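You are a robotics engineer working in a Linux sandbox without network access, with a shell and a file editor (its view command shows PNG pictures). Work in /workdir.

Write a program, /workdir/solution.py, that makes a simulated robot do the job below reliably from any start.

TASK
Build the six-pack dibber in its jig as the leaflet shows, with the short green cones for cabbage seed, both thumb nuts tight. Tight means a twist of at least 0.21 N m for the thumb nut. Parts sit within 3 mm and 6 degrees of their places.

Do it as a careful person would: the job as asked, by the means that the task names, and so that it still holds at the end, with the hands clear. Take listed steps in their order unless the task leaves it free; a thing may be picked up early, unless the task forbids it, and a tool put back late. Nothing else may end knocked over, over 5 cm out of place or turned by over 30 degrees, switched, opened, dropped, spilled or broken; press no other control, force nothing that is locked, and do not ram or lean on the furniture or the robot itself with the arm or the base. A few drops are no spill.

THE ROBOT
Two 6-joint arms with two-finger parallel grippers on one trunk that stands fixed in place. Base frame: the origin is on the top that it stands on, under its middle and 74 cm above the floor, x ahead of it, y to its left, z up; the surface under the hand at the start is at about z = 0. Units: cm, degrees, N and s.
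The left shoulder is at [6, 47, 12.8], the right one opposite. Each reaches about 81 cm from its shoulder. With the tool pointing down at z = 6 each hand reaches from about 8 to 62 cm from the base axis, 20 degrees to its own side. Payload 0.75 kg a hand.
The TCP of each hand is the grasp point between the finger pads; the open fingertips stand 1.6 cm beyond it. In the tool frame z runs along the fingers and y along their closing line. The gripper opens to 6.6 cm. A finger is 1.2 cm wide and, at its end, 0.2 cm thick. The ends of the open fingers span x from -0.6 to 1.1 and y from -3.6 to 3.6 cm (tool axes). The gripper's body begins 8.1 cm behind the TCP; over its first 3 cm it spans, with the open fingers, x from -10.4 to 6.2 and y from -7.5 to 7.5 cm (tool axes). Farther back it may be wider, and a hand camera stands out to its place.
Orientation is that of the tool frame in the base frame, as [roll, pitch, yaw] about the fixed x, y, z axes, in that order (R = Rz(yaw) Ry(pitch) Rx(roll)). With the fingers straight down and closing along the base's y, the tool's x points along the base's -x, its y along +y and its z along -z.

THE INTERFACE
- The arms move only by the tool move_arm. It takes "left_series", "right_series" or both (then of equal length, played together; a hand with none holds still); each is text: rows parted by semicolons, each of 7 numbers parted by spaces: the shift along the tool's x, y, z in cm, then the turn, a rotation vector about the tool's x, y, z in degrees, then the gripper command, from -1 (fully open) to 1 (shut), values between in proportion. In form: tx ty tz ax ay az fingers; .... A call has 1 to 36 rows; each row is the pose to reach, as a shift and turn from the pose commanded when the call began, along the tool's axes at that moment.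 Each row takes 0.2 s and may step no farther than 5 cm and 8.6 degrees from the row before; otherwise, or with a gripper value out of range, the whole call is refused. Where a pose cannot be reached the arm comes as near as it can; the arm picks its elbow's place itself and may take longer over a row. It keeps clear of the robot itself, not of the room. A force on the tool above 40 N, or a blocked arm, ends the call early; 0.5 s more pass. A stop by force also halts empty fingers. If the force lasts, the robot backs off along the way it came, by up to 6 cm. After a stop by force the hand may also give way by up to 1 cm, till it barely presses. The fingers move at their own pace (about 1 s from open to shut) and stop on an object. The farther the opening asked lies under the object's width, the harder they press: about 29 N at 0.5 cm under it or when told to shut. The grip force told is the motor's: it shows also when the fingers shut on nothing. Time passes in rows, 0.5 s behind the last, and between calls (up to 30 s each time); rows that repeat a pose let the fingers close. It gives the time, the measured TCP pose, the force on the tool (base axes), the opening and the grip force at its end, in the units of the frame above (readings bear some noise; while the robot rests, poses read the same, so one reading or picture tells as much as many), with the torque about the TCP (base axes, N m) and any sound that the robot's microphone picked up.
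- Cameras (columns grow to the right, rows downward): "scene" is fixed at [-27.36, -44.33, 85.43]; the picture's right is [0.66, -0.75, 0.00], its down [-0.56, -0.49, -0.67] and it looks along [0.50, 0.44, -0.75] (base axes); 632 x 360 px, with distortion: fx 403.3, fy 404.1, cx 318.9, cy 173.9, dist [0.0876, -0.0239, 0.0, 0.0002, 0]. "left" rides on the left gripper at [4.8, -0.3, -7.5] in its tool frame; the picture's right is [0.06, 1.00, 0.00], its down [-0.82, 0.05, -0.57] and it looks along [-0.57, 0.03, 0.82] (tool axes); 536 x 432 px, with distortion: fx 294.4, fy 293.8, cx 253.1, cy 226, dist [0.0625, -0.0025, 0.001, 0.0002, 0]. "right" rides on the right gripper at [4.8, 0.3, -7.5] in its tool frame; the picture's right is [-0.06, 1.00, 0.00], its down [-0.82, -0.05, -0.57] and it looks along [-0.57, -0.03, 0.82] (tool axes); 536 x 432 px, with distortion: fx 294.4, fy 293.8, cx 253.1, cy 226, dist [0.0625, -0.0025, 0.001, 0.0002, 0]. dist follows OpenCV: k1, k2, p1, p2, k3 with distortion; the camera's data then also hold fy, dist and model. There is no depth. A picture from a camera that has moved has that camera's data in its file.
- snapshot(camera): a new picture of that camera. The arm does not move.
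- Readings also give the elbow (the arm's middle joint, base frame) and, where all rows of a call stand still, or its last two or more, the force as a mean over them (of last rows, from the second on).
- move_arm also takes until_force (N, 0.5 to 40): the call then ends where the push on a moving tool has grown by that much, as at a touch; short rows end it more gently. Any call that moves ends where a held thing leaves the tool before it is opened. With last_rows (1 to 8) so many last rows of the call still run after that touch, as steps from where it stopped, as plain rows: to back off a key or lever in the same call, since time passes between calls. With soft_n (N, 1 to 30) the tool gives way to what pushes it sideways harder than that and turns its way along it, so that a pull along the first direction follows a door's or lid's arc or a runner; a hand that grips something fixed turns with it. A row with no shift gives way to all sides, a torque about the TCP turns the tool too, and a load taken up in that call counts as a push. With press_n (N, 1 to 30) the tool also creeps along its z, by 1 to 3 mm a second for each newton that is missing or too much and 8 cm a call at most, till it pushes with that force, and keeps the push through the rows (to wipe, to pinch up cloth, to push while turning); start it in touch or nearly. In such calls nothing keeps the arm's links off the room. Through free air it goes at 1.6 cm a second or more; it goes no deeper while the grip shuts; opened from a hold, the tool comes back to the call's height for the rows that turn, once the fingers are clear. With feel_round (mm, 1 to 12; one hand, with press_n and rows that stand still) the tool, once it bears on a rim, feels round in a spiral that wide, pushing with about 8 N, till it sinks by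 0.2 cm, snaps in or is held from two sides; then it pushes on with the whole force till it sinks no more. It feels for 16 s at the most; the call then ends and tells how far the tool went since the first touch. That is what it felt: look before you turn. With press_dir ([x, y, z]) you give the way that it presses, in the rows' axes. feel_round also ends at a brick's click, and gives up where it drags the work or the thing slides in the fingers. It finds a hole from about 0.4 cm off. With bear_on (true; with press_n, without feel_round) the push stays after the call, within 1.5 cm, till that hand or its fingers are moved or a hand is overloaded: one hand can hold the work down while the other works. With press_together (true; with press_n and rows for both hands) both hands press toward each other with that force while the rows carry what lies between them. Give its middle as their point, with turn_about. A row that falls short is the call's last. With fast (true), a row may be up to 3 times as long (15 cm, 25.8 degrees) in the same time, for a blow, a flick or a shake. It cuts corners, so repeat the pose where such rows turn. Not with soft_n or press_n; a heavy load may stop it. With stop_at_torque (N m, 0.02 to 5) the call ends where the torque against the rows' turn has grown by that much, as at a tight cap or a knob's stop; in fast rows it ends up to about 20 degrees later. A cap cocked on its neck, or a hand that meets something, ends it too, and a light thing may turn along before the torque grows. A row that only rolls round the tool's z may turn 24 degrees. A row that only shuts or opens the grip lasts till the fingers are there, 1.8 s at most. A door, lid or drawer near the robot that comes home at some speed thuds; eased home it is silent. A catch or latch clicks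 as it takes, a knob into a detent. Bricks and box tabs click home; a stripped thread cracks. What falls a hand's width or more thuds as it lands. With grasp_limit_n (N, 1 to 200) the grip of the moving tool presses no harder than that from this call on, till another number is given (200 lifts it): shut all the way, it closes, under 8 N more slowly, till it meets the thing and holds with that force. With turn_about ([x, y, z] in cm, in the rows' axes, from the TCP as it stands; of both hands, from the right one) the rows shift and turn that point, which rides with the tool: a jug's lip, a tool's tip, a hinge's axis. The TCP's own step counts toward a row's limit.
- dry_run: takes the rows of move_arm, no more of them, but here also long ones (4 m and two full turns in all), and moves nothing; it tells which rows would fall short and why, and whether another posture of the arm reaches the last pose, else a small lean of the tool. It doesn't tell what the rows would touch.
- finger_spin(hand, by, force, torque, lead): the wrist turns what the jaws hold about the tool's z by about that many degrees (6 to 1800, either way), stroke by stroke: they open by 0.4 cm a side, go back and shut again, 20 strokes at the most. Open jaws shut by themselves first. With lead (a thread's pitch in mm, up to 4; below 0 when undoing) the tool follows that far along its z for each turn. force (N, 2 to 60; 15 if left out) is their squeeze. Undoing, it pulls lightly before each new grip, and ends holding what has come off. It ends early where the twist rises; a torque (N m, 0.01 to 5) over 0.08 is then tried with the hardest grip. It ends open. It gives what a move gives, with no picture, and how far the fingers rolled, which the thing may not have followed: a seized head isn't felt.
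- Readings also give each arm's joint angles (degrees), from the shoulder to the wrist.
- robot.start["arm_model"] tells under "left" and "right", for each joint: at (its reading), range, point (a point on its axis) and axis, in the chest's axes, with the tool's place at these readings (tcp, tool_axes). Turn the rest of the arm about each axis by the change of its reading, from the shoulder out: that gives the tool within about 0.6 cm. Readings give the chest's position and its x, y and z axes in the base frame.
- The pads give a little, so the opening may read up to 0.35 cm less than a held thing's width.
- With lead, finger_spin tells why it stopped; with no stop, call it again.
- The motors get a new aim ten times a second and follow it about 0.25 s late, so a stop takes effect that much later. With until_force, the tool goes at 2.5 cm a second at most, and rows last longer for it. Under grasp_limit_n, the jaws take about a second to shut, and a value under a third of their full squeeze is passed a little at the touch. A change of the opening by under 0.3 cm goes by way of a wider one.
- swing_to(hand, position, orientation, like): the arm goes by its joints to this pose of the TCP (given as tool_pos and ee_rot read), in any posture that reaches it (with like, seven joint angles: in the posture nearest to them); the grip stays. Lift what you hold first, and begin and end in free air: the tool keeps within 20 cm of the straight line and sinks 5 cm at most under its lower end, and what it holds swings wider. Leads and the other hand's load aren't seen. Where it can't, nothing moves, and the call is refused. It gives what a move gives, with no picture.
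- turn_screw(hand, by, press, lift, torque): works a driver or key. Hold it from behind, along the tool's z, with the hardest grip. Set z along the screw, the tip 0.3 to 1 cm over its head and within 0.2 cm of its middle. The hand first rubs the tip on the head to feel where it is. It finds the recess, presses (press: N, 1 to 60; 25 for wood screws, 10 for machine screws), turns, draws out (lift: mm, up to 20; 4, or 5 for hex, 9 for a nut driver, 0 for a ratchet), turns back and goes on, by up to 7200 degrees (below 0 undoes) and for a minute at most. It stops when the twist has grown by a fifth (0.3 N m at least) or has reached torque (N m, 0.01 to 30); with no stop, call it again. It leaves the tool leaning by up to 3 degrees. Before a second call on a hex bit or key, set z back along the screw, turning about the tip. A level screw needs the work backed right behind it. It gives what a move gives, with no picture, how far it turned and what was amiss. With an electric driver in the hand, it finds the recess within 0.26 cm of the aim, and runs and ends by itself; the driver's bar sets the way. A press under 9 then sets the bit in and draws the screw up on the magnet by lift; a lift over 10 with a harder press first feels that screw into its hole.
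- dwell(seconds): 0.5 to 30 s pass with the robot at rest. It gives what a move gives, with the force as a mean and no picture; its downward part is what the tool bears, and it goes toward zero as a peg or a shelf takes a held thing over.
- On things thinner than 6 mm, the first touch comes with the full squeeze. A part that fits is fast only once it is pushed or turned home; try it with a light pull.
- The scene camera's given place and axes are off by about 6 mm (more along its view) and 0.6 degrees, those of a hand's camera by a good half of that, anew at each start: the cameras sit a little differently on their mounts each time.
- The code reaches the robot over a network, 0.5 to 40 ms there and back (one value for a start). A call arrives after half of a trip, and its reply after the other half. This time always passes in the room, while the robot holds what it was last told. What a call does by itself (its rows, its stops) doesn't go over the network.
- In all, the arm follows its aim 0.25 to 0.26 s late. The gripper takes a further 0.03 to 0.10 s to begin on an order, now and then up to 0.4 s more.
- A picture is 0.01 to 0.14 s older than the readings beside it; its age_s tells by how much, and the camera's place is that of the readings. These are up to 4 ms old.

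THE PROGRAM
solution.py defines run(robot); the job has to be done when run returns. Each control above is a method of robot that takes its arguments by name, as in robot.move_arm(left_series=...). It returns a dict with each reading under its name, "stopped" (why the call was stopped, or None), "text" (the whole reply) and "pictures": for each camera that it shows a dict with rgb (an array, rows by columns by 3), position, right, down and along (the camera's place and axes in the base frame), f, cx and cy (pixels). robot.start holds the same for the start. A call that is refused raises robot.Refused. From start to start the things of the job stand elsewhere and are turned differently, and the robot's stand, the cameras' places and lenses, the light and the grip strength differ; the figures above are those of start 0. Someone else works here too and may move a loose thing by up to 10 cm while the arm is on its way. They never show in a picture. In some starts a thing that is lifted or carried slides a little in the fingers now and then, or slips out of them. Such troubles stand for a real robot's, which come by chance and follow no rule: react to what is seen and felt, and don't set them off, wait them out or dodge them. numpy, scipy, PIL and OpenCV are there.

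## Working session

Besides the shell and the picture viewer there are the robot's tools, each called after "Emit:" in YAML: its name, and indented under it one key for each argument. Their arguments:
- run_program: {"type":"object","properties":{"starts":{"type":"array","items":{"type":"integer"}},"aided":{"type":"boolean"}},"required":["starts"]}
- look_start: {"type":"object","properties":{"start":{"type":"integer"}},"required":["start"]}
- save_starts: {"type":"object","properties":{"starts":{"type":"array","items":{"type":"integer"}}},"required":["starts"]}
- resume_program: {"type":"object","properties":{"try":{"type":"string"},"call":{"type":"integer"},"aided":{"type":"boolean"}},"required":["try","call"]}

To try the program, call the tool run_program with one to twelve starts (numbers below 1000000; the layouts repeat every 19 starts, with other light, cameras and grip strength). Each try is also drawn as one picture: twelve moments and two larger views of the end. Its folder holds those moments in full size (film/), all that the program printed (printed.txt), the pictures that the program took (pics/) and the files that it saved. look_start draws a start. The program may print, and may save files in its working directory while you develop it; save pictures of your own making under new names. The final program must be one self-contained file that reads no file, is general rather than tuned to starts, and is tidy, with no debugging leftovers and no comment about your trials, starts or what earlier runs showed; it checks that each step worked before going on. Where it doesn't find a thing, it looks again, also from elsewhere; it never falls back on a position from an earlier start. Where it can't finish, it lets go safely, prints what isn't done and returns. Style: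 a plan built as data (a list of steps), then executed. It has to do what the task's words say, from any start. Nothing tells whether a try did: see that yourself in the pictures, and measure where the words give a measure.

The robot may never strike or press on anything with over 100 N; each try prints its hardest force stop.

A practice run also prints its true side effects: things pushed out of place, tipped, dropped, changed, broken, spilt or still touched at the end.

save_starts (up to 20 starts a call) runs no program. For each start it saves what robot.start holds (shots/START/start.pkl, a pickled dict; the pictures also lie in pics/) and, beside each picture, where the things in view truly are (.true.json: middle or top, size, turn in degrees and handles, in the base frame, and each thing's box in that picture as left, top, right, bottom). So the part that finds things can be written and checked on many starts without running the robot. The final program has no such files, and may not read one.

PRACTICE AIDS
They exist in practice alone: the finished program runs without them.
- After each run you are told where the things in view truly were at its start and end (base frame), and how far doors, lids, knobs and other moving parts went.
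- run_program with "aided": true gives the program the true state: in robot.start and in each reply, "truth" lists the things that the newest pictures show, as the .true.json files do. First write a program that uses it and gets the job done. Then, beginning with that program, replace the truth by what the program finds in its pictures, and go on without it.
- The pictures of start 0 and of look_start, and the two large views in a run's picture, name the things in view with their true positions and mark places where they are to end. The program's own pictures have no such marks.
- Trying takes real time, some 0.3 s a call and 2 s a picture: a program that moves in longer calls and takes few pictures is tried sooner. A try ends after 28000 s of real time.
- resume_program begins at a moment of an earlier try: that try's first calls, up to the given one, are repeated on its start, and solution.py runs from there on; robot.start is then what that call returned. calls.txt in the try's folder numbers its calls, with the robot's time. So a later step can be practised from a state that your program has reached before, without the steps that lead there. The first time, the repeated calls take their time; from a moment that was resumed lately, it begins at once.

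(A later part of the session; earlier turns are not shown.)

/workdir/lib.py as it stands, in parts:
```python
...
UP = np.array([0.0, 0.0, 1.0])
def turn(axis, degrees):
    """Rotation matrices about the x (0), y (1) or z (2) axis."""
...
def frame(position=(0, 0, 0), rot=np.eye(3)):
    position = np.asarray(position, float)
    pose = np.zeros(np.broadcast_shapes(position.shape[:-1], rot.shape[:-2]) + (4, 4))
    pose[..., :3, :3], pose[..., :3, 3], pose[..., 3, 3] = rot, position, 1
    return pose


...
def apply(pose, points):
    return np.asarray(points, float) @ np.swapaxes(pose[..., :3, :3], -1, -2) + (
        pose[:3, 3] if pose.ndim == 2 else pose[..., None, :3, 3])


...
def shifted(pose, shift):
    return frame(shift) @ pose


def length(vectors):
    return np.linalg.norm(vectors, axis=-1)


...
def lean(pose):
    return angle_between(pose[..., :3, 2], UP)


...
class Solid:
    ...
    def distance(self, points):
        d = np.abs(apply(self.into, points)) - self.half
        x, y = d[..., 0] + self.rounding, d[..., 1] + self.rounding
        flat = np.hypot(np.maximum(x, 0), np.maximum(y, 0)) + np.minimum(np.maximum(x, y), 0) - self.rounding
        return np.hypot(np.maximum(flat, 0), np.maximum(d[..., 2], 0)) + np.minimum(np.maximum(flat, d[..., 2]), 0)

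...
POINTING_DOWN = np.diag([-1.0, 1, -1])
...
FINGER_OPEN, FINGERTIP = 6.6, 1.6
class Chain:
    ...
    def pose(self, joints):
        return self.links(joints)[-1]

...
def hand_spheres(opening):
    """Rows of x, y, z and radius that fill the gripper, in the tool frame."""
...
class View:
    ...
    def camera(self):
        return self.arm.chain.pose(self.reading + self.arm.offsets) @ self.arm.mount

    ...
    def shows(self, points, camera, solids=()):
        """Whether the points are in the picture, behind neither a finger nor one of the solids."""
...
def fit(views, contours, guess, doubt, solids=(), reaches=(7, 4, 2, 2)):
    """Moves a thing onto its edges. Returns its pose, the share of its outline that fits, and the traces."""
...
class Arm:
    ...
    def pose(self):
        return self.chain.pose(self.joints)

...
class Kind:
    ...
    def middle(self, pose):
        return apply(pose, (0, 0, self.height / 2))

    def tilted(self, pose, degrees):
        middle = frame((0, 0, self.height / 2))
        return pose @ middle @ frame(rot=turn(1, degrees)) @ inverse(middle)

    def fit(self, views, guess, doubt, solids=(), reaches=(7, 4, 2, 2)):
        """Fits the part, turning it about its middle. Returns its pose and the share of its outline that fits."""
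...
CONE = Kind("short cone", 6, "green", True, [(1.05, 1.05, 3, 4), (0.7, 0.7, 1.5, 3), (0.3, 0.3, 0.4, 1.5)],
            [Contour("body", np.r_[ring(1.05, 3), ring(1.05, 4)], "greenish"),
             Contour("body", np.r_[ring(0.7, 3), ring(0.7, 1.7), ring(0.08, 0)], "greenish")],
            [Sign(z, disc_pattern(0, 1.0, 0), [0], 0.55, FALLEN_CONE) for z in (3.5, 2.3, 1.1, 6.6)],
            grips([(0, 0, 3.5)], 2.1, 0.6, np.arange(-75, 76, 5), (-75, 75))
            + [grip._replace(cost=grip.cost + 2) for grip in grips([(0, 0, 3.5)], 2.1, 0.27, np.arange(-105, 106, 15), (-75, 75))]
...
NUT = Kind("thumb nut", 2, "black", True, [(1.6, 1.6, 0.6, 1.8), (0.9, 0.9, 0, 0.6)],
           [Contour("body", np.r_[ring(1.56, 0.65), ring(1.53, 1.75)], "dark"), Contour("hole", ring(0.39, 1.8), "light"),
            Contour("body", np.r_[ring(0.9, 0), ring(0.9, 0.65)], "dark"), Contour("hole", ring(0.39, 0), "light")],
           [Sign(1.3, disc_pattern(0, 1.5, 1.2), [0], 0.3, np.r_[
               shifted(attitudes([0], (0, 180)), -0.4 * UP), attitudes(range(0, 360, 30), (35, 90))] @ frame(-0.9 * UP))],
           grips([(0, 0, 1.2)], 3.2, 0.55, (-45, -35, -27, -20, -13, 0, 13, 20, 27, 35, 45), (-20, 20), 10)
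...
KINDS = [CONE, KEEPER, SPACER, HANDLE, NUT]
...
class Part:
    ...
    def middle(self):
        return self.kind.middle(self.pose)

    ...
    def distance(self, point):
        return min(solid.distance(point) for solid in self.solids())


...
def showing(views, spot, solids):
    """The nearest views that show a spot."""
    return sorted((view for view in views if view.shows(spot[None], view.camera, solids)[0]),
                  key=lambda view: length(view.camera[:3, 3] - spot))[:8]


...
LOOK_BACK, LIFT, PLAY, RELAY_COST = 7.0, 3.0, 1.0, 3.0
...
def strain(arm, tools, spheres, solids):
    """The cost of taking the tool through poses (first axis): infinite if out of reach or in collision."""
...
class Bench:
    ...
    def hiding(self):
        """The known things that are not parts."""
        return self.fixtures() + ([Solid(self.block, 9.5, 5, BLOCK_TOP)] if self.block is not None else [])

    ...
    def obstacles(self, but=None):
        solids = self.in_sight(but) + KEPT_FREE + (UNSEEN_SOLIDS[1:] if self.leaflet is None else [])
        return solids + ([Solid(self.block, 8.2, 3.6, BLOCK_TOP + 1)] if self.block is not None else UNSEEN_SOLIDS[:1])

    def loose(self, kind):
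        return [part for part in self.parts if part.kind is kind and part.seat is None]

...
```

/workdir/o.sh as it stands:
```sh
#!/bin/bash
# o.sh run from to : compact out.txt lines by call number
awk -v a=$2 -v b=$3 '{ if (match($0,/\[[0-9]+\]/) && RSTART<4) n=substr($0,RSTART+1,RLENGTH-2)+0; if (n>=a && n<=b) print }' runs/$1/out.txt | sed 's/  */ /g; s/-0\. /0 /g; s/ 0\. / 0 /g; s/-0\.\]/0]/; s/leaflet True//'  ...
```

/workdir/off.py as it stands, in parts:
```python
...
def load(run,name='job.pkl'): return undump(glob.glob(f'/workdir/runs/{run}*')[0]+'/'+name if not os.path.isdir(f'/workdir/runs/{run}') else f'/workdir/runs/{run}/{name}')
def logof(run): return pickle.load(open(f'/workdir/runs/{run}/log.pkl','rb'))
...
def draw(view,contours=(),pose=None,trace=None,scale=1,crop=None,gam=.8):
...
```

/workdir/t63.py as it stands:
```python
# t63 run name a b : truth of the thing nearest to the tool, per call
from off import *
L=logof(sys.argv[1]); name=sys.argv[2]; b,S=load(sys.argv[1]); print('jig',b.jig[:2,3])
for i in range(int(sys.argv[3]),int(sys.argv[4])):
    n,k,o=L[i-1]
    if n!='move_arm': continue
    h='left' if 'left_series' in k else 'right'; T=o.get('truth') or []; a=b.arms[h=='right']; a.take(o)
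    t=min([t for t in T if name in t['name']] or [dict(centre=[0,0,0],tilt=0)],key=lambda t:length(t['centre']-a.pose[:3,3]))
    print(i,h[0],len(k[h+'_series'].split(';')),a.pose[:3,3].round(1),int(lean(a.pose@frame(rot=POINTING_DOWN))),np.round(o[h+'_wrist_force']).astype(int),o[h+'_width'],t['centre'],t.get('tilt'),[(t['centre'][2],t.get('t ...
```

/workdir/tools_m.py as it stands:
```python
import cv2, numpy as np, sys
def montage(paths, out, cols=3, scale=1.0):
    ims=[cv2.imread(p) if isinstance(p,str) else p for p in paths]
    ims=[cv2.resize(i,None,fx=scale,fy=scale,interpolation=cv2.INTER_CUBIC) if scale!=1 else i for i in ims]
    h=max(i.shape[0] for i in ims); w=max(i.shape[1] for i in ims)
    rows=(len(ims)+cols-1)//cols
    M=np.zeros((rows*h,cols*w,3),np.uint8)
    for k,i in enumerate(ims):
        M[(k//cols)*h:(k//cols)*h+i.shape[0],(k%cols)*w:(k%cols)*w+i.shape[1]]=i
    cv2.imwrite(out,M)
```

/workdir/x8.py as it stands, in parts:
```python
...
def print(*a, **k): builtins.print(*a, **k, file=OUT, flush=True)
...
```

```bash
cd /workdir && for s in 86 92 98; do grep -h "cost inf" runs/032_start$s/out.txt | uniq | cut -c1-110 | head -3; done; grep -h "cost inf" runs/029_start60/out.txt | uniq | head -2; cat > t78.py <<'E'
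from off import *
ims=[]
for a in sys.argv[1:]:
    r,c=a.split(':'); b,S=load(r)
    s=[s for s in S if s[0]=='review' and s[3]<=int(c)]
    bb,_=load(r,'b%s.pkl'%c)
    for p in bb.loose(CONE):
        print(r,c,p.middle,'axis',p.pose[:3,2],'gap to solids',sorted(round(float(q.distance(apply(p.pose,CONE.skin)).min()),1) for q in bb.obstacles(p))[:3])
        views=[v for x in s[-3:] for v in x[1]]
        near=sorted([v for v in views if v.shows(p.middle[None],v.camera,bb.hiding())[0]],key=lambda v:length(v.camera[:3,3]-p.middle))
        for v in near[:2]:
            im=draw(v,CONE.contours,p.pose,scale=2,crop=150); cv2.putText(im,a[-10:],(4,14),0,.45,(0,255,255),1); ims.append(im)
n=6; ims+=[0*ims[0]]*(-len(ims)%n)
cv2.imwrite('v.png',np.vstack([np.hstack(ims[i:i+n]) for i in range(0,len(ims),n)]))
E
c86=$(grep -h "cost inf" runs/032_start86/out.txt | head -1 | sed 's/^\[\([0-9]*\)\].*/\1/'); c60=$(grep -h "cost inf" runs/029_start60/out.txt | tail -1 | sed 's/^\[\([0-9]*\)\].*/\1/'); echo $c86 $c60; python t78.py 032_start86:$c86 032_start92:253 032_start98:316 029_start60:$c60
```

```text
[306] short cone [39.3   6.07  0.81] 80 left tilt -75 cost inf seat 0 
[253] short cone [44.21 30.35  0.62] 77 left tilt -75 cost inf seat 2 
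[316] short cone [6.18 3.8  0.72] 75 left tilt -75 cost inf seat 1 
[405] thumb nut [ 27.31 -15.05   0.85] 176 left tilt -45 cost inf seat 0 
[499] thumb nut [29.74 -2.12  1.78] 122 left tilt -45 cost inf seat 0 
[238] short cone [ 7.41 34.82  0.76] 76 left tilt -75 cost inf seat 2 
306 238
032_start86 306 [39.3   6.07  0.81] axis [0.97 0.2  0.16] gap to solids [-0.1, 1.2, 1.7]
032_start92 253 [44.21 30.35  0.62] axis [ 0.41 -0.88  0.22] gap to solids [-0.0, 1.4, 9.7]
032_start98 316 [6.18 3.8  0.72] axis [ 0.95 -0.16  0.25] gap to solids [-0.3, 0.1, 0.7]
032_start98 316 [28.96 -8.9   0.76] axis [-0.22  0.96  0.19] gap to solids [0.2, 6.0, 7.9]
029_start60 238 [ 7.41 34.82  0.76] axis [0.7  0.67 0.23] gap to solids [-1.1, -0.0, 2.3]
```

View /workdir/v.png

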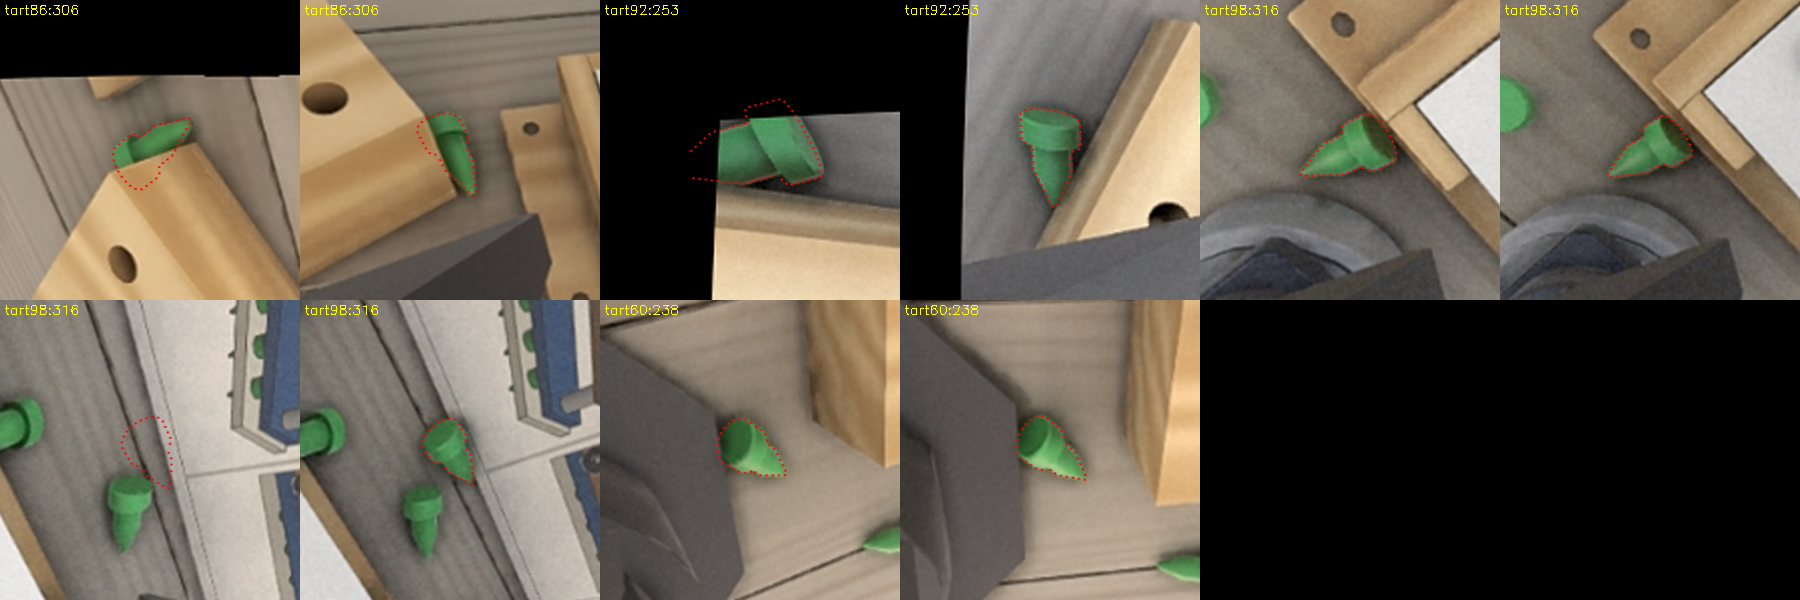

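```bash
cd /workdir && cat > t79.py <<'E'
from off import *
rng=np.random.default_rng(0)
for a in sys.argv[1:]:
    r,c=a.split(':'); b,_=load(r,'b%s.pkl'%c); p=b.loose(CONE)[0]; solids=b.obstacles(p); S=hand_spheres(0)
    N=1500; sl=60*rng.random(N)
    hands=frame(rot=turn(2,rng.uniform(0,360,N))@turn(1,sl)@turn(2,rng.uniform(0,360,N))@POINTING_DOWN)
    print(a,p.middle)
    for x in np.arange(4,-4.1,-1):
        row=''
        for y in np.arange(4,-4.1,-1):
            tip=np.array([p.middle[0]+x,p.middle[1]+y,.6])
            if min(s.distance(tip) for s in solids)<0: row+='  ##'; continue
            T=shifted(hands,tip)@frame((-.3,0,-FINGERTIP))
            cost=np.min([strain(arm,np.array([T,T@frame(-LOOK_BACK*UP)]),S,solids) for arm in b.arms],0); ok=np.isfinite(cost)
            row+=(' *' if p.distance(tip)<.3 else '  ')+('%2d'%sl[ok].min() if ok.any() else ' .')
        print(row)
E
python t79.py 032_start86:306 032_start92:253 032_start98:316 029_start60:238
```

```text
032_start86:306 [39.3   6.07  0.81]
  ##  ##   .  20   4   0   0   0   1
  ##  ##   .  20  14   0   0   0   9
  ##  ##  ## *32 *21   4   1  ##  ##
  ##  ##  ## * . *25  14   4  ##  ##
  ##  ##  ##  ## *27 *14   .  ##  ##
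  ##  ##  ##  ## * .  27  58  ##  ##
  ##  ##  ##  29  22  10  28  ##  ##
   .  29  23  21   9   3  16  ##  ##
  21  14   9   9   4   0  11  ##  ##
032_start92:253 [44.21 30.35  0.62]
   0   0   0   0   0   0   0   0   0
   0   0   0   0   0   0   0   0   0
   0   0   0   0   0   0   0   0   0
  11  11  11  11 *11 *11 *11  11  11
  21  21  21 *21 *21 *21 *21  21  21
  ##  ##  ##  ##  ##  ##  ##  ##  ##
  ##  ##  ##  ##  ##  ##  ##  ##  ##
  ##  ##  ##  ##  ##  ##  ##  ##  ##
  ##  ##  ##  ##  ##  ##  ##  ##  ##
032_start98:316 [6.18 3.8  0.72]
  ##  ##  ##  ##  ##  ##  ##  ##  ##
  ##  ##  ##  ##  ##  ##  ##  ##  ##
  58  58   .   . * . * .   .   .   .
   0   8  15 *26 * . * .   .   .   .
   2  10  15 *22 * . * .   .   .  ##
   8  10  18   . * .  ##  ##  ##  ##
   8  16  25   .  ##  ##  ##  ##  ##
  15  21  44  ##  ##  ##  ##  ##  ##
  12  26  ##  ##  ##  ##  ##  ##  ##
029_start60:238 [ 7.41 34.82  0.76]
  ##  ##   .  46  44  53   .   .  ##
  ##  ##  ##   .   .   .   .   .  ##
  ##  ##  ## * .   .   .   .   .  ##
  ##  ##  ## * . * .  47   .   .  ##
  ##  ##  ##  ## *36 *33  29  29  29
  ##  ##  ##  ## *27 *21  20  16  12
  ##  ##  ##  ##  24  17   4   0   3
  ##  ##  ##  ##  21  14   4   0   0
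  ##  ##  ##   .  21  11   4   0   0
```

```bash
cd /workdir && cat > t80.py <<'E'
from off import *
import collections
H=collections.defaultdict(list)
for p in sorted(glob.glob('runs/032*')+glob.glob('runs/030*')):
    r=p[5:]; b,S=load(r); L=logof(r)
    for s in S:
        if s[0]=='placed' and s[4]>.4:
            K=KINDS[s[2]]; n=s[6]; m=K.middle(s[5])
            T=[]
            for j in range(n-1,max(n-12,0),-1):
                T=[t for t in (L[j][2].get('truth') or []) if t['name'].endswith(K.name.split()[-1]) and t['name'] not in('dibber plate','long cone')]
                if T and (L[j][0]=='move_arm' or j==n-1): break
            ok=any(length((np.array(t['centre'])-m)[:2])<.35 and -1<t['centre'][2]-m[2]<.4 and t['tilt']<5 for t in T)
            d=length(K.middle(s[3])-m)
            if not ok: print('FALSE',r,n,K.name,round(s[4],2),round(d,2),int(lean(s[3])),[(t['centre'],t['tilt']) for t in T if length(np.array(t['centre'])-m)<4])
            else: H[K.name].append(s[4])
for k in H: print(k,len(H[k]),np.sort(H[k])[:10])
E
python t80.py
```

```text
FALSE 030_start68 199 short cone 0.98 0.13 0 [([37.1, -14.0, 4.7], 0)]
FALSE 030_start68 245 spacer 0.98 0.09 0 [([35.0, -2.7, 9.9], 0)]
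FALSE 030_start68 322 thumb nut 0.85 0.17 0 [([35.0, -17.4, 15.4], 0)]
FALSE 030_start68 778 thumb nut 0.89 0.84 0 [([34.9, -17.4, 14.7], 0)]
FALSE 030_start69 92 short cone 1.0 0.18 0 [([42.2, -5.0, 4.7], 0)]
FALSE 030_start69 188 short cone 0.9 0.18 0 [([38.1, -1.0, 4.7], 0)]
FALSE 030_start69 232 short cone 1.0 0.32 0 [([38.0, -9.2, 4.7], 0), ([38.0, -5.0, 4.7], 0)]
FALSE 030_start69 282 keeper plate 0.97 0.13 0 [([40.0, -5.1, 7.3], 0)]
FALSE 030_start69 430 thumb nut 0.76 0.17 0 [([40.1, 2.3, 15.5], 0)]
FALSE 030_start69 1018 thumb nut 0.83 0.85 0 [([40.1, 2.4, 14.8], 0)]
FALSE 030_start70 95 short cone 1.0 0.14 0 [([37.9, 5.0, 4.7], 0)]
FALSE 030_start70 118 short cone 1.0 0.11 0 [([42.1, 4.9, 4.7], 0)]
FALSE 030_start70 144 short cone 1.0 0.12 0 [([37.9, 4.9, 4.7], 0), ([37.9, 0.9, 4.7], 0)]
FALSE 030_start70 163 short cone 1.0 0.11 0 [([38.0, 9.1, 4.7], 0)]
FALSE 030_start70 184 short cone 0.97 0.18 0 [([42.0, 0.8, 4.7], 0), ([42.1, 4.9, 4.7], 0)]
FALSE 030_start70 202 short cone 1.0 0.15 0 [([42.1, 9.0, 4.7], 0)]
FALSE 030_start70 233 keeper plate 0.96 0.08 0 [([40.0, 5.0, 7.3], 0)]
FALSE 030_start70 256 spacer 0.94 0.06 0 [([39.9, -2.5, 9.9], 0)]
FALSE 030_start70 282 spacer 0.98 0.1 0 [([40.0, 12.3, 9.9], 0)]
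FALSE 030_start70 338 handle 0.9 0.1 0 [([39.9, 5.0, 12.9], 0)]
FALSE 030_start70 365 thumb nut 0.85 0.05 0 [([39.9, -2.5, 15.5], 0)]
FALSE 030_start70 396 thumb nut 0.87 0.08 0 [([39.9, 12.4, 15.4], 0)]
FALSE 030_start70 1233 handle 0.93 0.14 0 [([40.0, 5.0, 12.9], 1)]
FALSE 030_start70 1245 thumb nut 0.81 0.88 0 [([39.9, -2.4, 14.7], 0)]
FALSE 030_start72 90 short cone 1.0 0.18 0 [([32.0, 4.9, 4.7], 0)]
FALSE 030_start72 114 short cone 1.0 0.22 0 [([27.9, 4.9, 4.7], 0)]
FALSE 030_start72 140 short cone 0.93 0.21 0 [([32.1, 4.9, 4.7], 0), ([32.1, 0.8, 4.7], 0)]
FALSE 030_start72 160 short cone 1.0 0.15 0 [([28.0, 0.7, 4.7], 0), ([27.9, 4.8, 4.7], 0)]
FALSE 030_start72 178 short cone 1.0 0.13 0 [([32.1, 9.0, 4.7], 0)]
FALSE 030_start72 197 short cone 1.0 0.18 0 [([28.0, 9.1, 4.7], 0)]
FALSE 030_start72 225 keeper plate 0.96 0.11 0 [([30.1, 4.9, 7.3], 0)]
FALSE 030_start72 249 spacer 1.0 0.25 0 [([30.0, 12.5, 9.9], 0)]
FALSE 030_start72 277 spacer 1.0 0.25 0 [([29.9, -2.5, 9.9], 0)]
FALSE 030_start72 299 handle 0.68 0.12 0 [([30.0, 5.1, 12.9], 0)]
FALSE 030_start72 335 thumb nut 0.92 0.13 0 [([30.1, 12.4, 15.5], 0)]
FALSE 030_start72 367 thumb nut 0.74 0.48 0 [([29.9, -2.5, 15.4], 0)]
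FALSE 030_start72 730 thumb nut 0.89 0.76 0 [([30.1, 12.4, 14.8], 0)]
FALSE 030_start72 890 handle 0.92 0.19 1 [([30.1, 5.2, 12.9], 0)]
FALSE 030_start72 903 thumb nut 0.62 0.82 0 [([30.0, -2.3, 14.8], 0)]
FALSE 030_start72 916 thumb nut 0.86 0.8 0 [([30.0, 12.5, 14.8], 0)]
FALSE 030_start74 93 short cone 1.0 0.14 0 [([37.9, 5.0, 4.7], 0)]
FALSE 030_start74 118 short cone 0.97 0.12 0 [([41.9, 4.9, 4.7], 0)]
FALSE 030_start74 141 short cone 1.0 0.16 0 [([37.8, 5.0, 4.7], 0), ([37.9, 0.8, 4.7], 0)]
FALSE 030_start74 179 short cone 1.0 0.19 0 [([38.0, 9.0, 4.7], 0)]
FALSE 030_start74 201 short cone 0.97 0.13 0 [([42.1, 4.8, 4.7], 0), ([42.1, 0.7, 4.7], 0)]
FALSE 030_start74 223 short cone 1.0 0.29 0 [([41.9, 9.0, 4.7], 0)]
FALSE 030_start74 275 spacer 0.96 0.14 0 [([39.9, -2.6, 9.9], 0)]
FALSE 030_start74 305 spacer 0.98 0.17 0 [([39.9, 12.2, 9.9], 0)]
FALSE 030_start74 335 handle 0.92 0.11 0 [([39.9, 4.9, 12.9], 0)]
FALSE 030_start74 388 thumb nut 0.9 0.11 0 [([39.9, -2.5, 15.5], 0)]
FALSE 030_start74 414 thumb nut 0.86 0.12 0 [([39.9, 12.3, 15.4], 0)]
FALSE 030_start74 1008 thumb nut 0.88 0.78 0 [([40.1, 12.4, 14.8], 0)]
FALSE 030_start75 295 keeper plate 0.97 0.27 0 [([40.2, 5.2, 7.3], 0)]
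FALSE 030_start75 1106 thumb nut 0.88 0.86 0 [([39.9, -2.3, 14.7], 0)]
FALSE 030_start77 95 short cone 1.0 0.12 0 [([28.0, -5.0, 4.7], 0)]
FALSE 030_start77 114 short cone 0.94 0.19 0 [([32.0, -5.1, 4.7], 0), ([28.0, -5.0, 4.7], 0)]
FALSE 030_start77 135 short cone 0.97 0.28 0 [([28.1, -0.9, 4.7], 0)]
FALSE 030_start77 158 short cone 1.0 0.2 0 [([28.0, -0.9, 4.7], 0), ([32.0, -1.0, 4.7], 0)]
FALSE 030_start77 220 short cone 1.0 0.27 0 [([28.0, -5.0, 4.7], 0), ([28.0, -9.2, 4.7], 0)]
FALSE 030_start77 269 spacer 0.98 0.08 0 [([30.1, 2.4, 9.9], 0)]
FALSE 030_start77 294 spacer 0.94 0.19 0 [([30.1, -12.5, 9.9], 0)]
FALSE 030_start77 387 thumb nut 0.76 0.18 0 [([30.1, 2.3, 15.4], 0)]
FALSE 030_start77 849 thumb nut 0.75 0.8 0 [([30.1, 2.4, 14.8], 0)]
FALSE 030_start77 908 thumb nut 0.7 0.84 0 [([30.1, 2.4, 14.8], 0)]
FALSE 030_start78 88 short cone 1.0 0.15 0 [([32.0, -10.0, 4.7], 0)]
FALSE 030_start78 228 keeper plate 0.99 0.23 0 [([29.8, -10.0, 7.3], 0)]
FALSE 030_start78 341 thumb nut 0.79 0.42 0 [([29.9, -17.5, 15.4], 0)]
FALSE 030_start78 910 thumb nut 0.79 0.81 0 [([29.9, -17.4, 14.8], 0)]
FALSE 030_start79 328 thumb nut 0.75 0.57 0 [([15.5, -12.3, 15.7], 7)]
FALSE 030_start84 92 short cone 1.0 0.17 0 [([27.0, -0.1, 4.7], 0)]
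FALSE 030_start84 113 short cone 1.0 0.15 0 [([27.0, -0.1, 4.7], 0), ([23.0, -0.1, 4.7], 0)]
FALSE 030_start84 142 short cone 0.93 0.2 0 [([23.0, -0.1, 4.7], 0), ([22.9, -4.3, 4.7], 0)]
FALSE 030_start84 162 short cone 1.0 0.07 0 [([27.1, 4.1, 4.7], 0)]
FALSE 030_start84 179 short cone 0.7 0.05 0 [([23.1, 4.0, 4.7], 0), ([27.2, 4.1, 4.7], 0)]
FALSE 030_start84 216 short cone 0.86 0.26 0 [([27.1, -0.1, 4.7], 0), ([27.1, -4.2, 4.7], 0)]
FALSE 030_start84 241 keeper plate 0.99 0.15 0 [([24.9, -0.2, 7.3], 0)]
FALSE 030_start84 264 spacer 0.98 0.11 0 [([25.0, -7.4, 9.9], 0)]
FALSE 030_start84 323 handle 0.7 0.14 0 [([25.1, 0.0, 12.9], 0)]
FALSE 030_start84 360 thumb nut 0.78 0.16 0 [([24.9, -7.5, 15.4], 0)]
FALSE 030_start84 383 thumb nut 0.88 0.1 0 [([25.0, 7.3, 15.5], 0)]
FALSE 030_start84 804 handle 0.89 0.15 0 [([25.1, 0.0, 12.9], 0)]
FALSE 030_start84 817 thumb nut 0.85 0.82 0 [([24.9, -7.4, 14.8], 0)]
FALSE 032_start85 178 short cone 1.0 0.15 0 [([37.9, -0.8, 4.7], 0), ([38.0, -4.2, 6.5], 76)]
FALSE 032_start85 218 short cone 0.95 0.19 0 [([42.1, -9.1, 4.7], 0)]
FALSE 032_start85 316 short cone 1.0 0.26 0 [([42.0, -4.8, 4.7], 0), ([42.1, -9.1, 4.7], 0)]
FALSE 032_start85 352 short cone 0.55 0.07 0 [([38.1, -5.0, 4.7], 0), ([38.0, -9.2, 4.7], 0)]
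FALSE 032_start85 426 short cone 1.0 0.16 0 [([38.0, -0.9, 4.7], 0), ([42.1, -1.0, 4.7], 0), ([42.1, -5.0, 4.7], 0)]
FALSE 032_start85 575 thumb nut 0.42 0.75 0 []
FALSE 032_start85 647 thumb nut 0.79 0.16 0 [([39.9, -12.5, 15.4], 0)]
FALSE 032_start86 335 thumb nut 0.41 0.31 0 []
FALSE 032_start86 439 thumb nut 0.91 0.25 0 [([34.9, -17.5, 15.4], 0)]
FALSE 032_start87 128 short cone 0.4 0.72 0 [([37.4, -8.2, 6.5], 76)]
FALSE 032_start87 128 short cone 0.76 0.99 0 [([37.4, -8.2, 6.5], 76)]
FALSE 032_start87 128 short cone 0.42 0.52 0 [([32.7, -5.1, 6.4], 80)]
FALSE 032_start87 155 short cone 0.7 0.3 0 [([32.7, -5.1, 6.4], 80)]
FALSE 032_start87 269 short cone 0.75 0.09 0 [([37.0, -9.9, 4.7], 0)]
FALSE 032_start88 325 short cone 0.55 0.27 0 [([40.9, -8.2, 6.4], 86)]
FALSE 032_start89 216 short cone 0.5 1.02 0 []
FALSE 032_start89 237 short cone 1.0 0.2 0 [([38.0, 4.9, 4.7], 0)]
FALSE 032_start89 259 short cone 1.0 0.21 0 [([42.1, 4.9, 4.7], 0)]
FALSE 032_start89 280 short cone 0.97 0.23 0 [([42.2, 0.7, 4.7], 0), ([42.1, 4.9, 4.7], 0)]
FALSE 032_start89 324 short cone 1.0 0.11 0 [([42.0, 0.9, 4.7], 0), ([37.9, 1.0, 4.7], 0), ([38.0, 5.0, 4.7], 0)]
FALSE 032_start89 362 short cone 1.0 0.15 0 [([37.9, 9.2, 4.7], 0)]
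FALSE 032_start89 617 thumb nut 0.81 0.22 0 [([40.0, 12.4, 15.4], 0)]
FALSE 032_start90 146 short cone 0.45 1.06 0 [([26.1, -2.1, 6.5], 76)]
FALSE 032_start90 175 short cone 0.48 1.03 0 [([24.4, -6.1, 7.7], 180)]
FALSE 032_start90 369 short cone 0.94 0.26 0 [([23.1, -9.3, 4.7], 0)]
FALSE 032_start90 508 thumb nut 0.41 0.67 0 []
FALSE 032_start91 167 short cone 0.93 0.23 0 [([32.1, 0.9, 4.7], 0)]
FALSE 032_start91 186 short cone 1.0 0.28 0 [([28.0, 5.2, 4.7], 0)]
FALSE 032_start91 210 short cone 1.0 0.1 0 [([27.9, 1.0, 4.7], 0)]
FALSE 032_start91 241 short cone 0.96 0.18 0 [([28.0, 5.2, 4.7], 0), ([32.0, 5.1, 4.7], 0)]
FALSE 032_start91 283 short cone 1.0 0.08 0 [([32.1, 9.2, 4.7], 0)]
FALSE 032_start91 335 short cone 1.0 0.12 0 [([28.0, 9.3, 4.7], 0)]
FALSE 032_start91 498 thumb nut 0.83 0.24 0 [([30.1, -2.3, 15.4], 0)]
FALSE 032_start93 165 short cone 1.0 0.16 0 [([37.9, 5.0, 4.7], 0), ([38.8, 7.7, 6.5], 76)]
FALSE 032_start93 190 short cone 1.0 0.14 0 [([42.0, 4.9, 4.7], 0)]
FALSE 032_start93 211 short cone 1.0 0.23 0 [([42.2, 9.0, 4.7], 0)]
FALSE 032_start93 326 short cone 1.0 0.16 0 [([42.1, 4.9, 4.7], 0), ([42.2, 0.8, 4.7], 0)]
FALSE 032_start93 484 thumb nut 0.96 0.21 0 [([40.0, 12.3, 15.4], 0)]
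FALSE 032_start94 174 short cone 1.0 0.16 0 [([42.1, 5.0, 4.7], 0)]
FALSE 032_start94 198 short cone 0.97 0.26 0 [([42.0, 1.0, 4.7], 0)]
FALSE 032_start94 217 short cone 1.0 0.27 0 [([42.0, 1.0, 4.7], 0), ([37.9, 0.9, 4.7], 0)]
FALSE 032_start94 258 short cone 1.0 0.21 0 [([42.1, 5.0, 4.7], 0), ([42.1, 9.1, 4.7], 0)]
FALSE 032_start94 298 short cone 1.0 0.19 0 [([42.0, 4.9, 4.7], 0), ([37.9, 0.8, 4.7], 0), ([37.9, 4.9, 4.7], 0)]
FALSE 032_start94 384 short cone 1.0 0.17 0 [([37.8, 9.1, 4.7], 0), ([42.0, 9.0, 4.7], 0), ([37.9, 4.9, 4.7], 0)]
FALSE 032_start94 561 thumb nut 0.92 0.23 0 [([40.1, 12.4, 15.4], 0)]
FALSE 032_start95 151 short cone 0.64 0.15 0 [([32.3, -8.7, 6.4], 76)]
FALSE 032_start95 175 short cone 0.97 0.12 0 [([28.0, -5.0, 4.7], 0)]
FALSE 032_start95 214 short cone 1.0 0.12 0 [([28.0, -1.0, 4.7], 0)]
FALSE 032_start95 235 short cone 1.0 0.09 0 [([27.9, -9.2, 4.7], 0)]
FALSE 032_start95 257 short cone 0.85 0.14 0 [([32.1, -0.9, 4.7], 0)]
FALSE 032_start95 375 thumb nut 0.76 0.11 0 [([30.0, -12.3, 15.5], 0)]
FALSE 032_start95 416 thumb nut 0.9 0.13 0 [([30.1, 2.4, 15.4], 0)]
short cone 70 [0.55 0.85 0.93 0.93 0.93 0.94 0.94 0.95 0.96 0.96]
keeper plate 6 [0.95 0.96 0.96 0.96 0.97 0.98]
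spacer 14 [0.88 0.88 0.92 0.94 0.94 0.95 0.96 0.96 0.96 0.98]
handle 16 [0.7  0.72 0.74 0.76 0.78 0.81 0.81 0.84 0.85 0.88]
thumb nut 33 [0.71 0.71 0.72 0.73 0.75 0.77 0.79 0.8  0.81 0.81]
```

```bash
cd /workdir && W=130 ./o.sh 032_start85 535 810 | grep -v '^ *held\|^ *before\|^ *slid\|parts \|plate \|SEARCHED' | cut -c1-130 | head -42; echo; W=130 ./o.sh 032_start88 640 766 | grep -v '^ *held\|^ *before\|^ *slid\|parts \|plate \|down -0' | cut -c1-170 | head -24
```

```text
 [540] dropped on purpose
 placed 0.12 [ 0.11 0.21 -0.74 -0.47 -0.05 0 ]
 stuck 0.09 [ 0.16 0.23 0.2 -3.36 -2.19 0 ]
 placed 0.09 [ 0.04 0.05 -0.17 0.06 0.09 0 ]
 stuck 0.11 [ 0.04 -0.26 0.18 0.36 -1.2 0 ]
Setback in 'start the two thumb nuts': dropped on purpose
[553] thumb nut [ 42.38 -18.91 1.62] 16 right tilt 0 cost 1.9 seat 0 
 [570] down -0.3 lag -0.02
 placed 0.42 [ 0.26 -0.21 -0.67 0.38 0.49 0 ]
 [575] the thumb nut is not in its place
 placed 0.12 [-0.1 0.01 -0.58 0.89 0.05 0 ]
 stuck 0.14 [-0.06 -0.04 0.22 -7.93 -5.53 0 ]
Setback in 'start the two thumb nuts': the thumb nut is not in its place
[589] thumb nut [ 52.76 -31.68 1.5 ] 89 right tilt -60 cost 16.4 seat None [16. 2. 0.]
 [610] down 1.6 lag -0.17
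 [611] down 0.1 lag 0.13
[613] thumb nut [16. 2. 0.9] 0 right tilt 0 cost 0.0 seat 0 
 [632] down -0.3 lag 0.44
 [634] down -0.3 lag 0.43
 [642] down -0.3 lag 0.26
 placed 0.79 [ 0.05 0.1 -0.12 0.25 0.18 0 ]
[647] thumb nut [ 53.45 -16.49 1.58] 89 left tilt -45 cost inf seat 1 
Setback in 'start the two thumb nuts': a thumb nut had to be tipped over or pushed out into the open
[677] thumb nut [ 53.02 -13.23 1.61] 90 right tilt -120 cost 19.2 seat None [28. -0.9 1.6]
 [693] down 1.6 lag -0.02
 [694] down 0.1 lag 0.19
[696] thumb nut [28. 0 1.6] 90 left tilt -60 cost 11.2 seat None [26. 10. 0.]
 [712] down 1.6 lag -0.05
 [713] down 0.1 lag -0.02
[715] thumb nut [26. 10. 0.9] 0 left tilt -13 cost 1.7 seat 1 
 [743] down -0.3 lag 0.13
 [744] not threaded 0.45
 [748] down -0.3 lag -0.06
 [749] not threaded 0.38
 [756] down -0.3 lag -0.28
 placed 0.24 [ 0.1 -0.24 -0.17 -0.77 0.75 0 ]
 [760] the thumb nut is not in its place
 placed 0.13 [ 0.03 0.13 -0.91 0.53 -0.65 0 ]
 stuck 0.1 [-0.02 -0.09 0.03 3.2 -9.06 0 ]
Setback in 'start the two thumb nuts': the thumb nut is not in its place

SEARCHED thumb nut truth [([28.9, 9.2, 0.9], 180), ([36.0, -11.3, 6.6], 0)] found [([28.6, 9.3, 0.4], 0)] missing ['thumb nut']
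Setback in 'start the two thumb nuts': a thumb nut had to be tipped over or pushed out into the open
[692] thumb nut [28.57 9.33 0.43] 0 left tilt -13 cost 2.6 seat 1 
 placed 0.31 [ 0.01 -0.17 -0.03 0.11 0.05 0 ]
 [718] the thumb nut is not in its place
 placed 0.2 [ 0.15 -0.5 -0.9 -0.55 0.27 0 ]
 stuck 0.18 [ 0.09 0.27 0.49 15.56 1.08 0 ]
SEARCHED thumb nut truth [([36.0, -11.3, 6.6], 0), ([-578.0, -240.6, -72.4], 90)] found [] missing ['thumb nut']
Setback in 'start the two thumb nuts': the thumb nut is not in its place
```

```bash
cd /workdir && python t63.py 032_start85 nut 722 758 | cut -c1-120 | awk 'NR>6' ; W=100 ./o.sh 032_start85 715 742 | grep 'held\|before\|slid'; grep -c "not threaded" runs/032*/out.txt | tr '\n' ' ' | sed 's/runs.032_start//g; s/.out.txt//g'
```

```text
729 l 3 [25.9  9.6  2.4] 13 [ 0 -1  4] 4.19 [26.0, 10.1, 0.9] 0 [(9.1, 20)] 
730 l 2 [25.9  9.7  2.4] 13 [0 0 6] 3.04 [26.0, 10.1, 0.9] 0 [(9.1, 20)] 
732 l 6 [25.8  9.8  5.2] 13 [ 0 -1 -6] 3.04 [25.8, 10.3, 3.7] 0 [(9.1, 20)] 
734 l 20 [39.2  2.9 21. ] 13 [  8 -15   6] 3.04 [39.1, 3.4, 19.6] 1 [(9.1, 20)] 
735 l 6 [40.   2.  17.7] 12 [-3  4  0] 3.04 [39.9, 2.4, 16.3] 1 [(9.1, 20)] 
737 l 3 [40.2  1.8 17.5] 13 [-6  9 -4] 3.04 [40.0, 2.2, 16.1] 0 [(9.1, 20)] 
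738 l 3 [40.2  1.8 17.5] 13 [ 5 -8  3] 3.04 [40.0, 2.2, 16.1] 0 [(9.1, 20)] 
739 l 3 [40.1  1.9 17.9] 12 [ 2 -2  2] 3.04 [40.0, 2.3, 16.5] 0 [(9.1, 20)] 
740 l 3 [39.9  1.8 17.9] 13 [ 10 -15   4] 3.04 [39.8, 2.2, 16.5] 0 [(9.1, 20)] 
741 l 3 [39.9  1.8 17.1] 12 [-2  3 -5] 3.04 [39.8, 2.2, 15.7] 1 [(9.1, 20)] 
742 l 3 [40.   1.8 17.6] 12 [-4  7 -5] 3.04 [39.8, 2.2, 16.2] 0 [(9.1, 20)] 
743 l 5 [40.   1.7 16.8] 12 [ 11 -19   5] 3.04 [39.9, 2.2, 15.4] 0 [(9.1, 20)] 
744 l 19 [39.9  1.7 17.1] 13 [-11  13  -5] 3.04 [40.0, 2.3, 15.7] 0 [(9.1, 20)] 
745 l 20 [40.1  1.7 17.1] 13 [-8 16 -6] 3.04 [39.9, 2.2, 15.7] 1 [(9.1, 20)] 
746 l 4 [39.7  1.7 17.8] 13 [ 5 -7 -2] 3.04 [39.6, 2.1, 16.4] 0 [(9.1, 20)] 
747 l 3 [39.8  1.8 17.8] 12 [ 12 -20   5] 3.04 [39.7, 2.2, 16.4] 1 [(9.1, 20)] 
748 l 5 [40.   1.7 16.6] 13 [ 12 -19   4] 3.04 [39.9, 2.2, 15.2] 0 [(9.1, 20)] 
749 l 19 [39.6  1.7 17.1] 13 [-11  13  -6] 3.04 [39.7, 2.3, 15.7] 0 [(9.1, 20)] 
750 l 20 [40.1  1.8 17.1] 13 [-7 13 -4] 3.04 [40.0, 2.2, 15.7] 1 [(9.1, 20)] 
751 l 4 [40.4  1.6 17.9] 13 [  7 -13   1] 3.04 [40.2, 2.0, 16.5] 1 [(9.1, 20)] 
752 l 3 [40.1  1.6 17.9] 12 [ 4 -7  4] 3.04 [40.0, 2.1, 16.5] 1 [(9.1, 20)] 
753 l 3 [40.3  1.7 18.1] 13 [-10  15  -5] 3.04 [40.1, 2.1, 16.7] 0 [(9.1, 20)] 
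754 l 3 [40.3  1.7 18.1] 13 [ 3 -4  0] 3.04 [40.1, 2.1, 16.7] 0 [(9.1, 20)] 
755 l 3 [40.2  1.6 17.9] 12 [  9 -14   5] 3.04 [40.1, 2.1, 16.5] 1 [(9.1, 20)] 
756 l 5 [40.4  1.7 16.4] 12 [  8 -11   0] 3.04 [40.2, 2.1, 15.0] 1 [(9.1, 20)] 
757 l 19 [40.   1.6 16.7] 12 [-12  13  -6] 3.04 [40.1, 2.2, 15.3] 1 [(9.1, 20)] 
 before 0.78 [ 0.26 0.05 0 0. 0 0 ]
 before 0.9 [ 0 0.01 0 0. 0 0 ]
 held 0.98 [ 0.04 0.07 0 0 0 0 ]
 held 1.0 [ 0 0.01 0 0 0 0 ]
 held 1.0 [-0.01 0 0. 0 0 0 ]
85:2 86:0 87:0 88:0 89:0 90:0 91:0 92:0 93:0 94:0 95:0 98:0 
```

```bash
cd /workdir && python t63.py 032_start85 nut 640 730 | awk '!/\[\] *$/ && !f {print p2; print p1; f=1} {p2=p1; p1=$0} f&&n++<4' | cut -c1-130; python t63.py 032_start85 nut 640 730 | grep -n "" | sed -n '2,14p' | cut -c1-120
```

```text
jig [39.95 -5.54]
640 r 3 [ 39.5 -13.1  17.6] 0 [ 3  3 -1] 3.02 [39.8, -12.6, 16.4] 0 [] 
641 r 3 [ 39.6 -13.   17.5] 0 [8 8 2] 3.02 [39.9, -12.6, 16.3] 0 [] 
642 r 5 [ 39.7 -12.9  16.8] 0 [2 0 6] 3.02 [40.0, -12.5, 15.5] 0 [] 
2:640 r 3 [ 39.5 -13.1  17.6] 0 [ 3  3 -1] 3.02 [39.8, -12.6, 16.4] 0 [] 
3:641 r 3 [ 39.6 -13.   17.5] 0 [8 8 2] 3.02 [39.9, -12.6, 16.3] 0 [] 
4:642 r 5 [ 39.7 -12.9  16.8] 0 [2 0 6] 3.02 [40.0, -12.5, 15.5] 0 [] 
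5:643 r 27 [ 40.  -12.7  16.7] 0 [-1 -2  2] 3.02 [39.9, -12.5, 15.5] 0 [] 
6:644 r 26 [ 39.7 -13.   16.6] 0 [ 7  7 -1] 3.02 [39.9, -12.5, 15.4] 0 [] 
7:645 r 2 [ 39.7 -13.   16.6] 0 [ 3  4 -1] 4.22 [39.9, -12.5, 15.4] 0 [] 
8:646 r 8 [ 39.7 -13.   21.8] 0 [-8 -8 -5] 4.22 [39.9, -12.5, 15.4] 0 [] 
9:648 r 11 [ 52.7 -17.9   9.5] 15 [2 1 4] 0.0 [53.7, -16.0, 1.6] 90 [] 
10:650 r 8 [ 53.7 -18.3   4.6] 14 [-4 -1  2] 0.0 [53.7, -16.0, 1.6] 90 [] 
11:652 r 5 [ 54.3 -18.7   2.5] 15 [-1 -1  6] 0.0 [53.8, -16.0, 1.6] 90 [] 
12:653 r 3 [ 54.3 -18.7   2.5] 14 [-7 -5  4] 0.0 [53.8, -16.0, 1.6] 90 [] 
13:654 r 3 [ 54.4 -18.7   2.4] 14 [-10  -7   5] 0.0 [53.9, -16.0, 1.5] 90 [] 
14:655 r 3 [ 54.5 -18.7   2.4] 14 [6 3 8] 0.0 [53.9, -16.0, 1.5] 90 [] 
```

```bash
cd /workdir && python t63.py 032_start85 nut 640 730 | tail -n +2 | awk '{ if (!f && $0 ~ /\[\(/) {print p2; print p1; f=1}; if (f && n++<3) print; p2=p1; p1=$0}' | cut -c1-130
```

```text
663 r 18 [ 51.3 -13.9   1.7] 14 [-10 -10   4] 0.0 [53.5, -12.6, 1.7] 105 [] 
664 r 2 [ 51.3 -13.9   1.7] 14 [ -8 -11   3] 0.0 [53.5, -12.6, 1.7] 106 [] 
665 r 10 [ 50.4 -13.2   7.5] 13 [ 8  7 -5] 0.0 [53.1, -12.8, 1.6] 90 [(9.9, 1)] 
666 r 22 [ 50.9 -19.2  12.9] 13 [13  7  1] 6.59 [53.1, -12.8, 1.6] 90 [(9.1, 20)] 
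667 r 22 [ 51.5 -25.9  16.8] 34 [11  2  1] 6.59 [38.8, -12.0, 17.0] 20 [(9.1, 20)] 
```

```bash
cd /workdir && cat > t81.py <<'E'
from off import *
# nuts on the bench: share of the upright and the flipped reading, in search views and in the close views
for p in sorted(glob.glob('runs/032*'))[int(sys.argv[1]):int(sys.argv[2])]:
    r=p[5:]; b,S=load(r); L=logof(r); seen=set()
    def tr(n,m):
        for j in range(n-1,max(n-30,0),-1):
            T=[t for t in (L[j][2].get('truth') or []) if 'nut' in t['name'] and length((np.array(t['centre'])-m)[:2])<1.2]
            if T: return T[0]
    def both(views,pose,solids):
        out=[]
        for q in (pose,NUT.tilted(pose,180)):
            best=[]
            for dz in (0,.6 if lean(q)>90 else -.6):
                pp,sh=NUT.fit(views,shifted(q,dz*UP) if q is not pose else q,(.4,.4,.4 if len(views)>1 else .1,1,1,0),solids); best.append((sh,NUT.middle(pp)[2]))
            out.append('%s %.2f z%.2f'%('up' if lean(q)<90 else 'fl',*max(best)))
        return sorted(out)[::-1]
    for s in S:
        if s[0]=='review':
            for k,pose,seat in s[2]:
                m=NUT.middle(pose)
                if k!=4 or seat is not None or 25<lean(pose)<155 or tuple(m.round(1)) in seen: continue
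                seen.add(tuple(m.round(1))); t=tr(s[3],m); near=showing(s[1],m,b.hiding())
                if t and len(near)>1 and (t['tilt']>90 or s[3]>90 and len(seen)%2): print(r[-2:],s[3],'true',t['centre'][2],t['tilt'],'took',m[2].round(2),int(lean(pose)),len(near),both(near,pose,b.hiding()))
        elif s[0]=='before' and s[2]==4 and not 25<lean(s[3])<155 and s[3][2,3]<5 and s[4]>.4:
            m=NUT.middle(s[3]); t=tr(s[6],m); d=length(s[1].camera[:3,3]-m)
            if t and d<15 and (t['tilt']>90 and lean(s[3])<90): print(r[-2:],s[6],'   close true',t['tilt'],'took',int(lean(s[3])),round(s[4],2),both([s[1]],s[3],[]))
E
python t81.py 0 12
```

```text
85 458 true 0.9 0 took 0.86 0 5 ['up 0.81 z0.85', 'fl 0.50 z1.27']
85 553 true 2.1 180 took 1.62 16 5 ['up 0.57 z1.63', 'fl 0.72 z2.04']
85 560    close true 180 took 12 0.56 ['up 0.55 z1.35', 'fl 0.62 z1.88']
86 335 true 0.9 0 took 0.87 0 5 ['up 0.94 z0.87', 'fl 0.70 z1.40']
87 338 true 0.9 0 took 0.85 0 5 ['up 0.95 z0.84', 'fl 0.77 z1.38']
87 366 true 0.9 180 took 0.9 178 2 ['up 0.61 z0.34', 'fl 0.88 z0.92']
87 397 true 0.9 180 took 0.91 179 4 ['up 0.68 z0.42', 'fl 0.93 z0.92']
87 486 true 0.9 180 took 0.9 179 5 ['up 0.71 z0.39', 'fl 0.90 z0.90']
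88 533 true 1.1 17 took 1.06 14 5 ['up 0.81 z1.07', 'fl 0.59 z1.14']
88 599 true 0.9 180 took 0.87 179 3 ['up 0.62 z0.36', 'fl 0.85 z0.86']
88 658 true 0.9 180 took 0.43 0 5 ['up 0.75 z0.38', 'fl 0.91 z0.91']
88 699    close true 180 took 0 0.67 ['up 0.72 z0.23', 'fl 0.96 z0.74']
89 519 true 0.9 180 took 0.93 177 3 ['up 0.67 z0.43', 'fl 0.86 z0.93']
90 479 true 0.9 180 took 0.85 178 5 ['up 0.66 z0.36', 'fl 0.90 z0.85']
90 539 true 0.9 0 took 0.91 0 3 ['up 0.94 z0.90', 'fl 0.62 z1.41']
91 364 true 0.9 180 took 0.9 179 3 ['up 0.61 z0.48', 'fl 0.84 z0.91']
92 284 true 0.9 0 took 0.9 0 5 ['up 0.96 z0.90', 'fl 0.74 z1.43']
92 341 true 0.9 180 took 0.89 179 5 ['up 0.71 z0.40', 'fl 0.96 z0.89']
93 398 true 0.9 0 took 0.88 0 5 ['up 0.98 z0.88', 'fl 0.76 z1.41']
93 457 true 0.9 180 took 0.89 179 5 ['up 0.72 z0.41', 'fl 0.94 z0.89']
94 413 true 0.9 0 took 0.89 0 5 ['up 0.86 z0.88', 'fl 0.54 z1.23']
94 475 true 0.9 180 took 0.86 179 5 ['up 0.70 z0.37', 'fl 0.89 z0.86']
95 317 true 0.9 0 took 0.86 0 5 ['up 0.73 z0.85', 'fl 0.57 z1.31']
98 346 true 0.9 180 took 0.85 176 5 ['up 0.61 z0.49', 'fl 0.87 z0.86']
98 427 true 0.9 180 took 0.4 0 5 ['up 0.71 z0.33', 'fl 0.92 z0.86']
98 433    close true 180 took 0 0.67 ['up 0.71 z0.37', 'fl 0.96 z0.96']
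```

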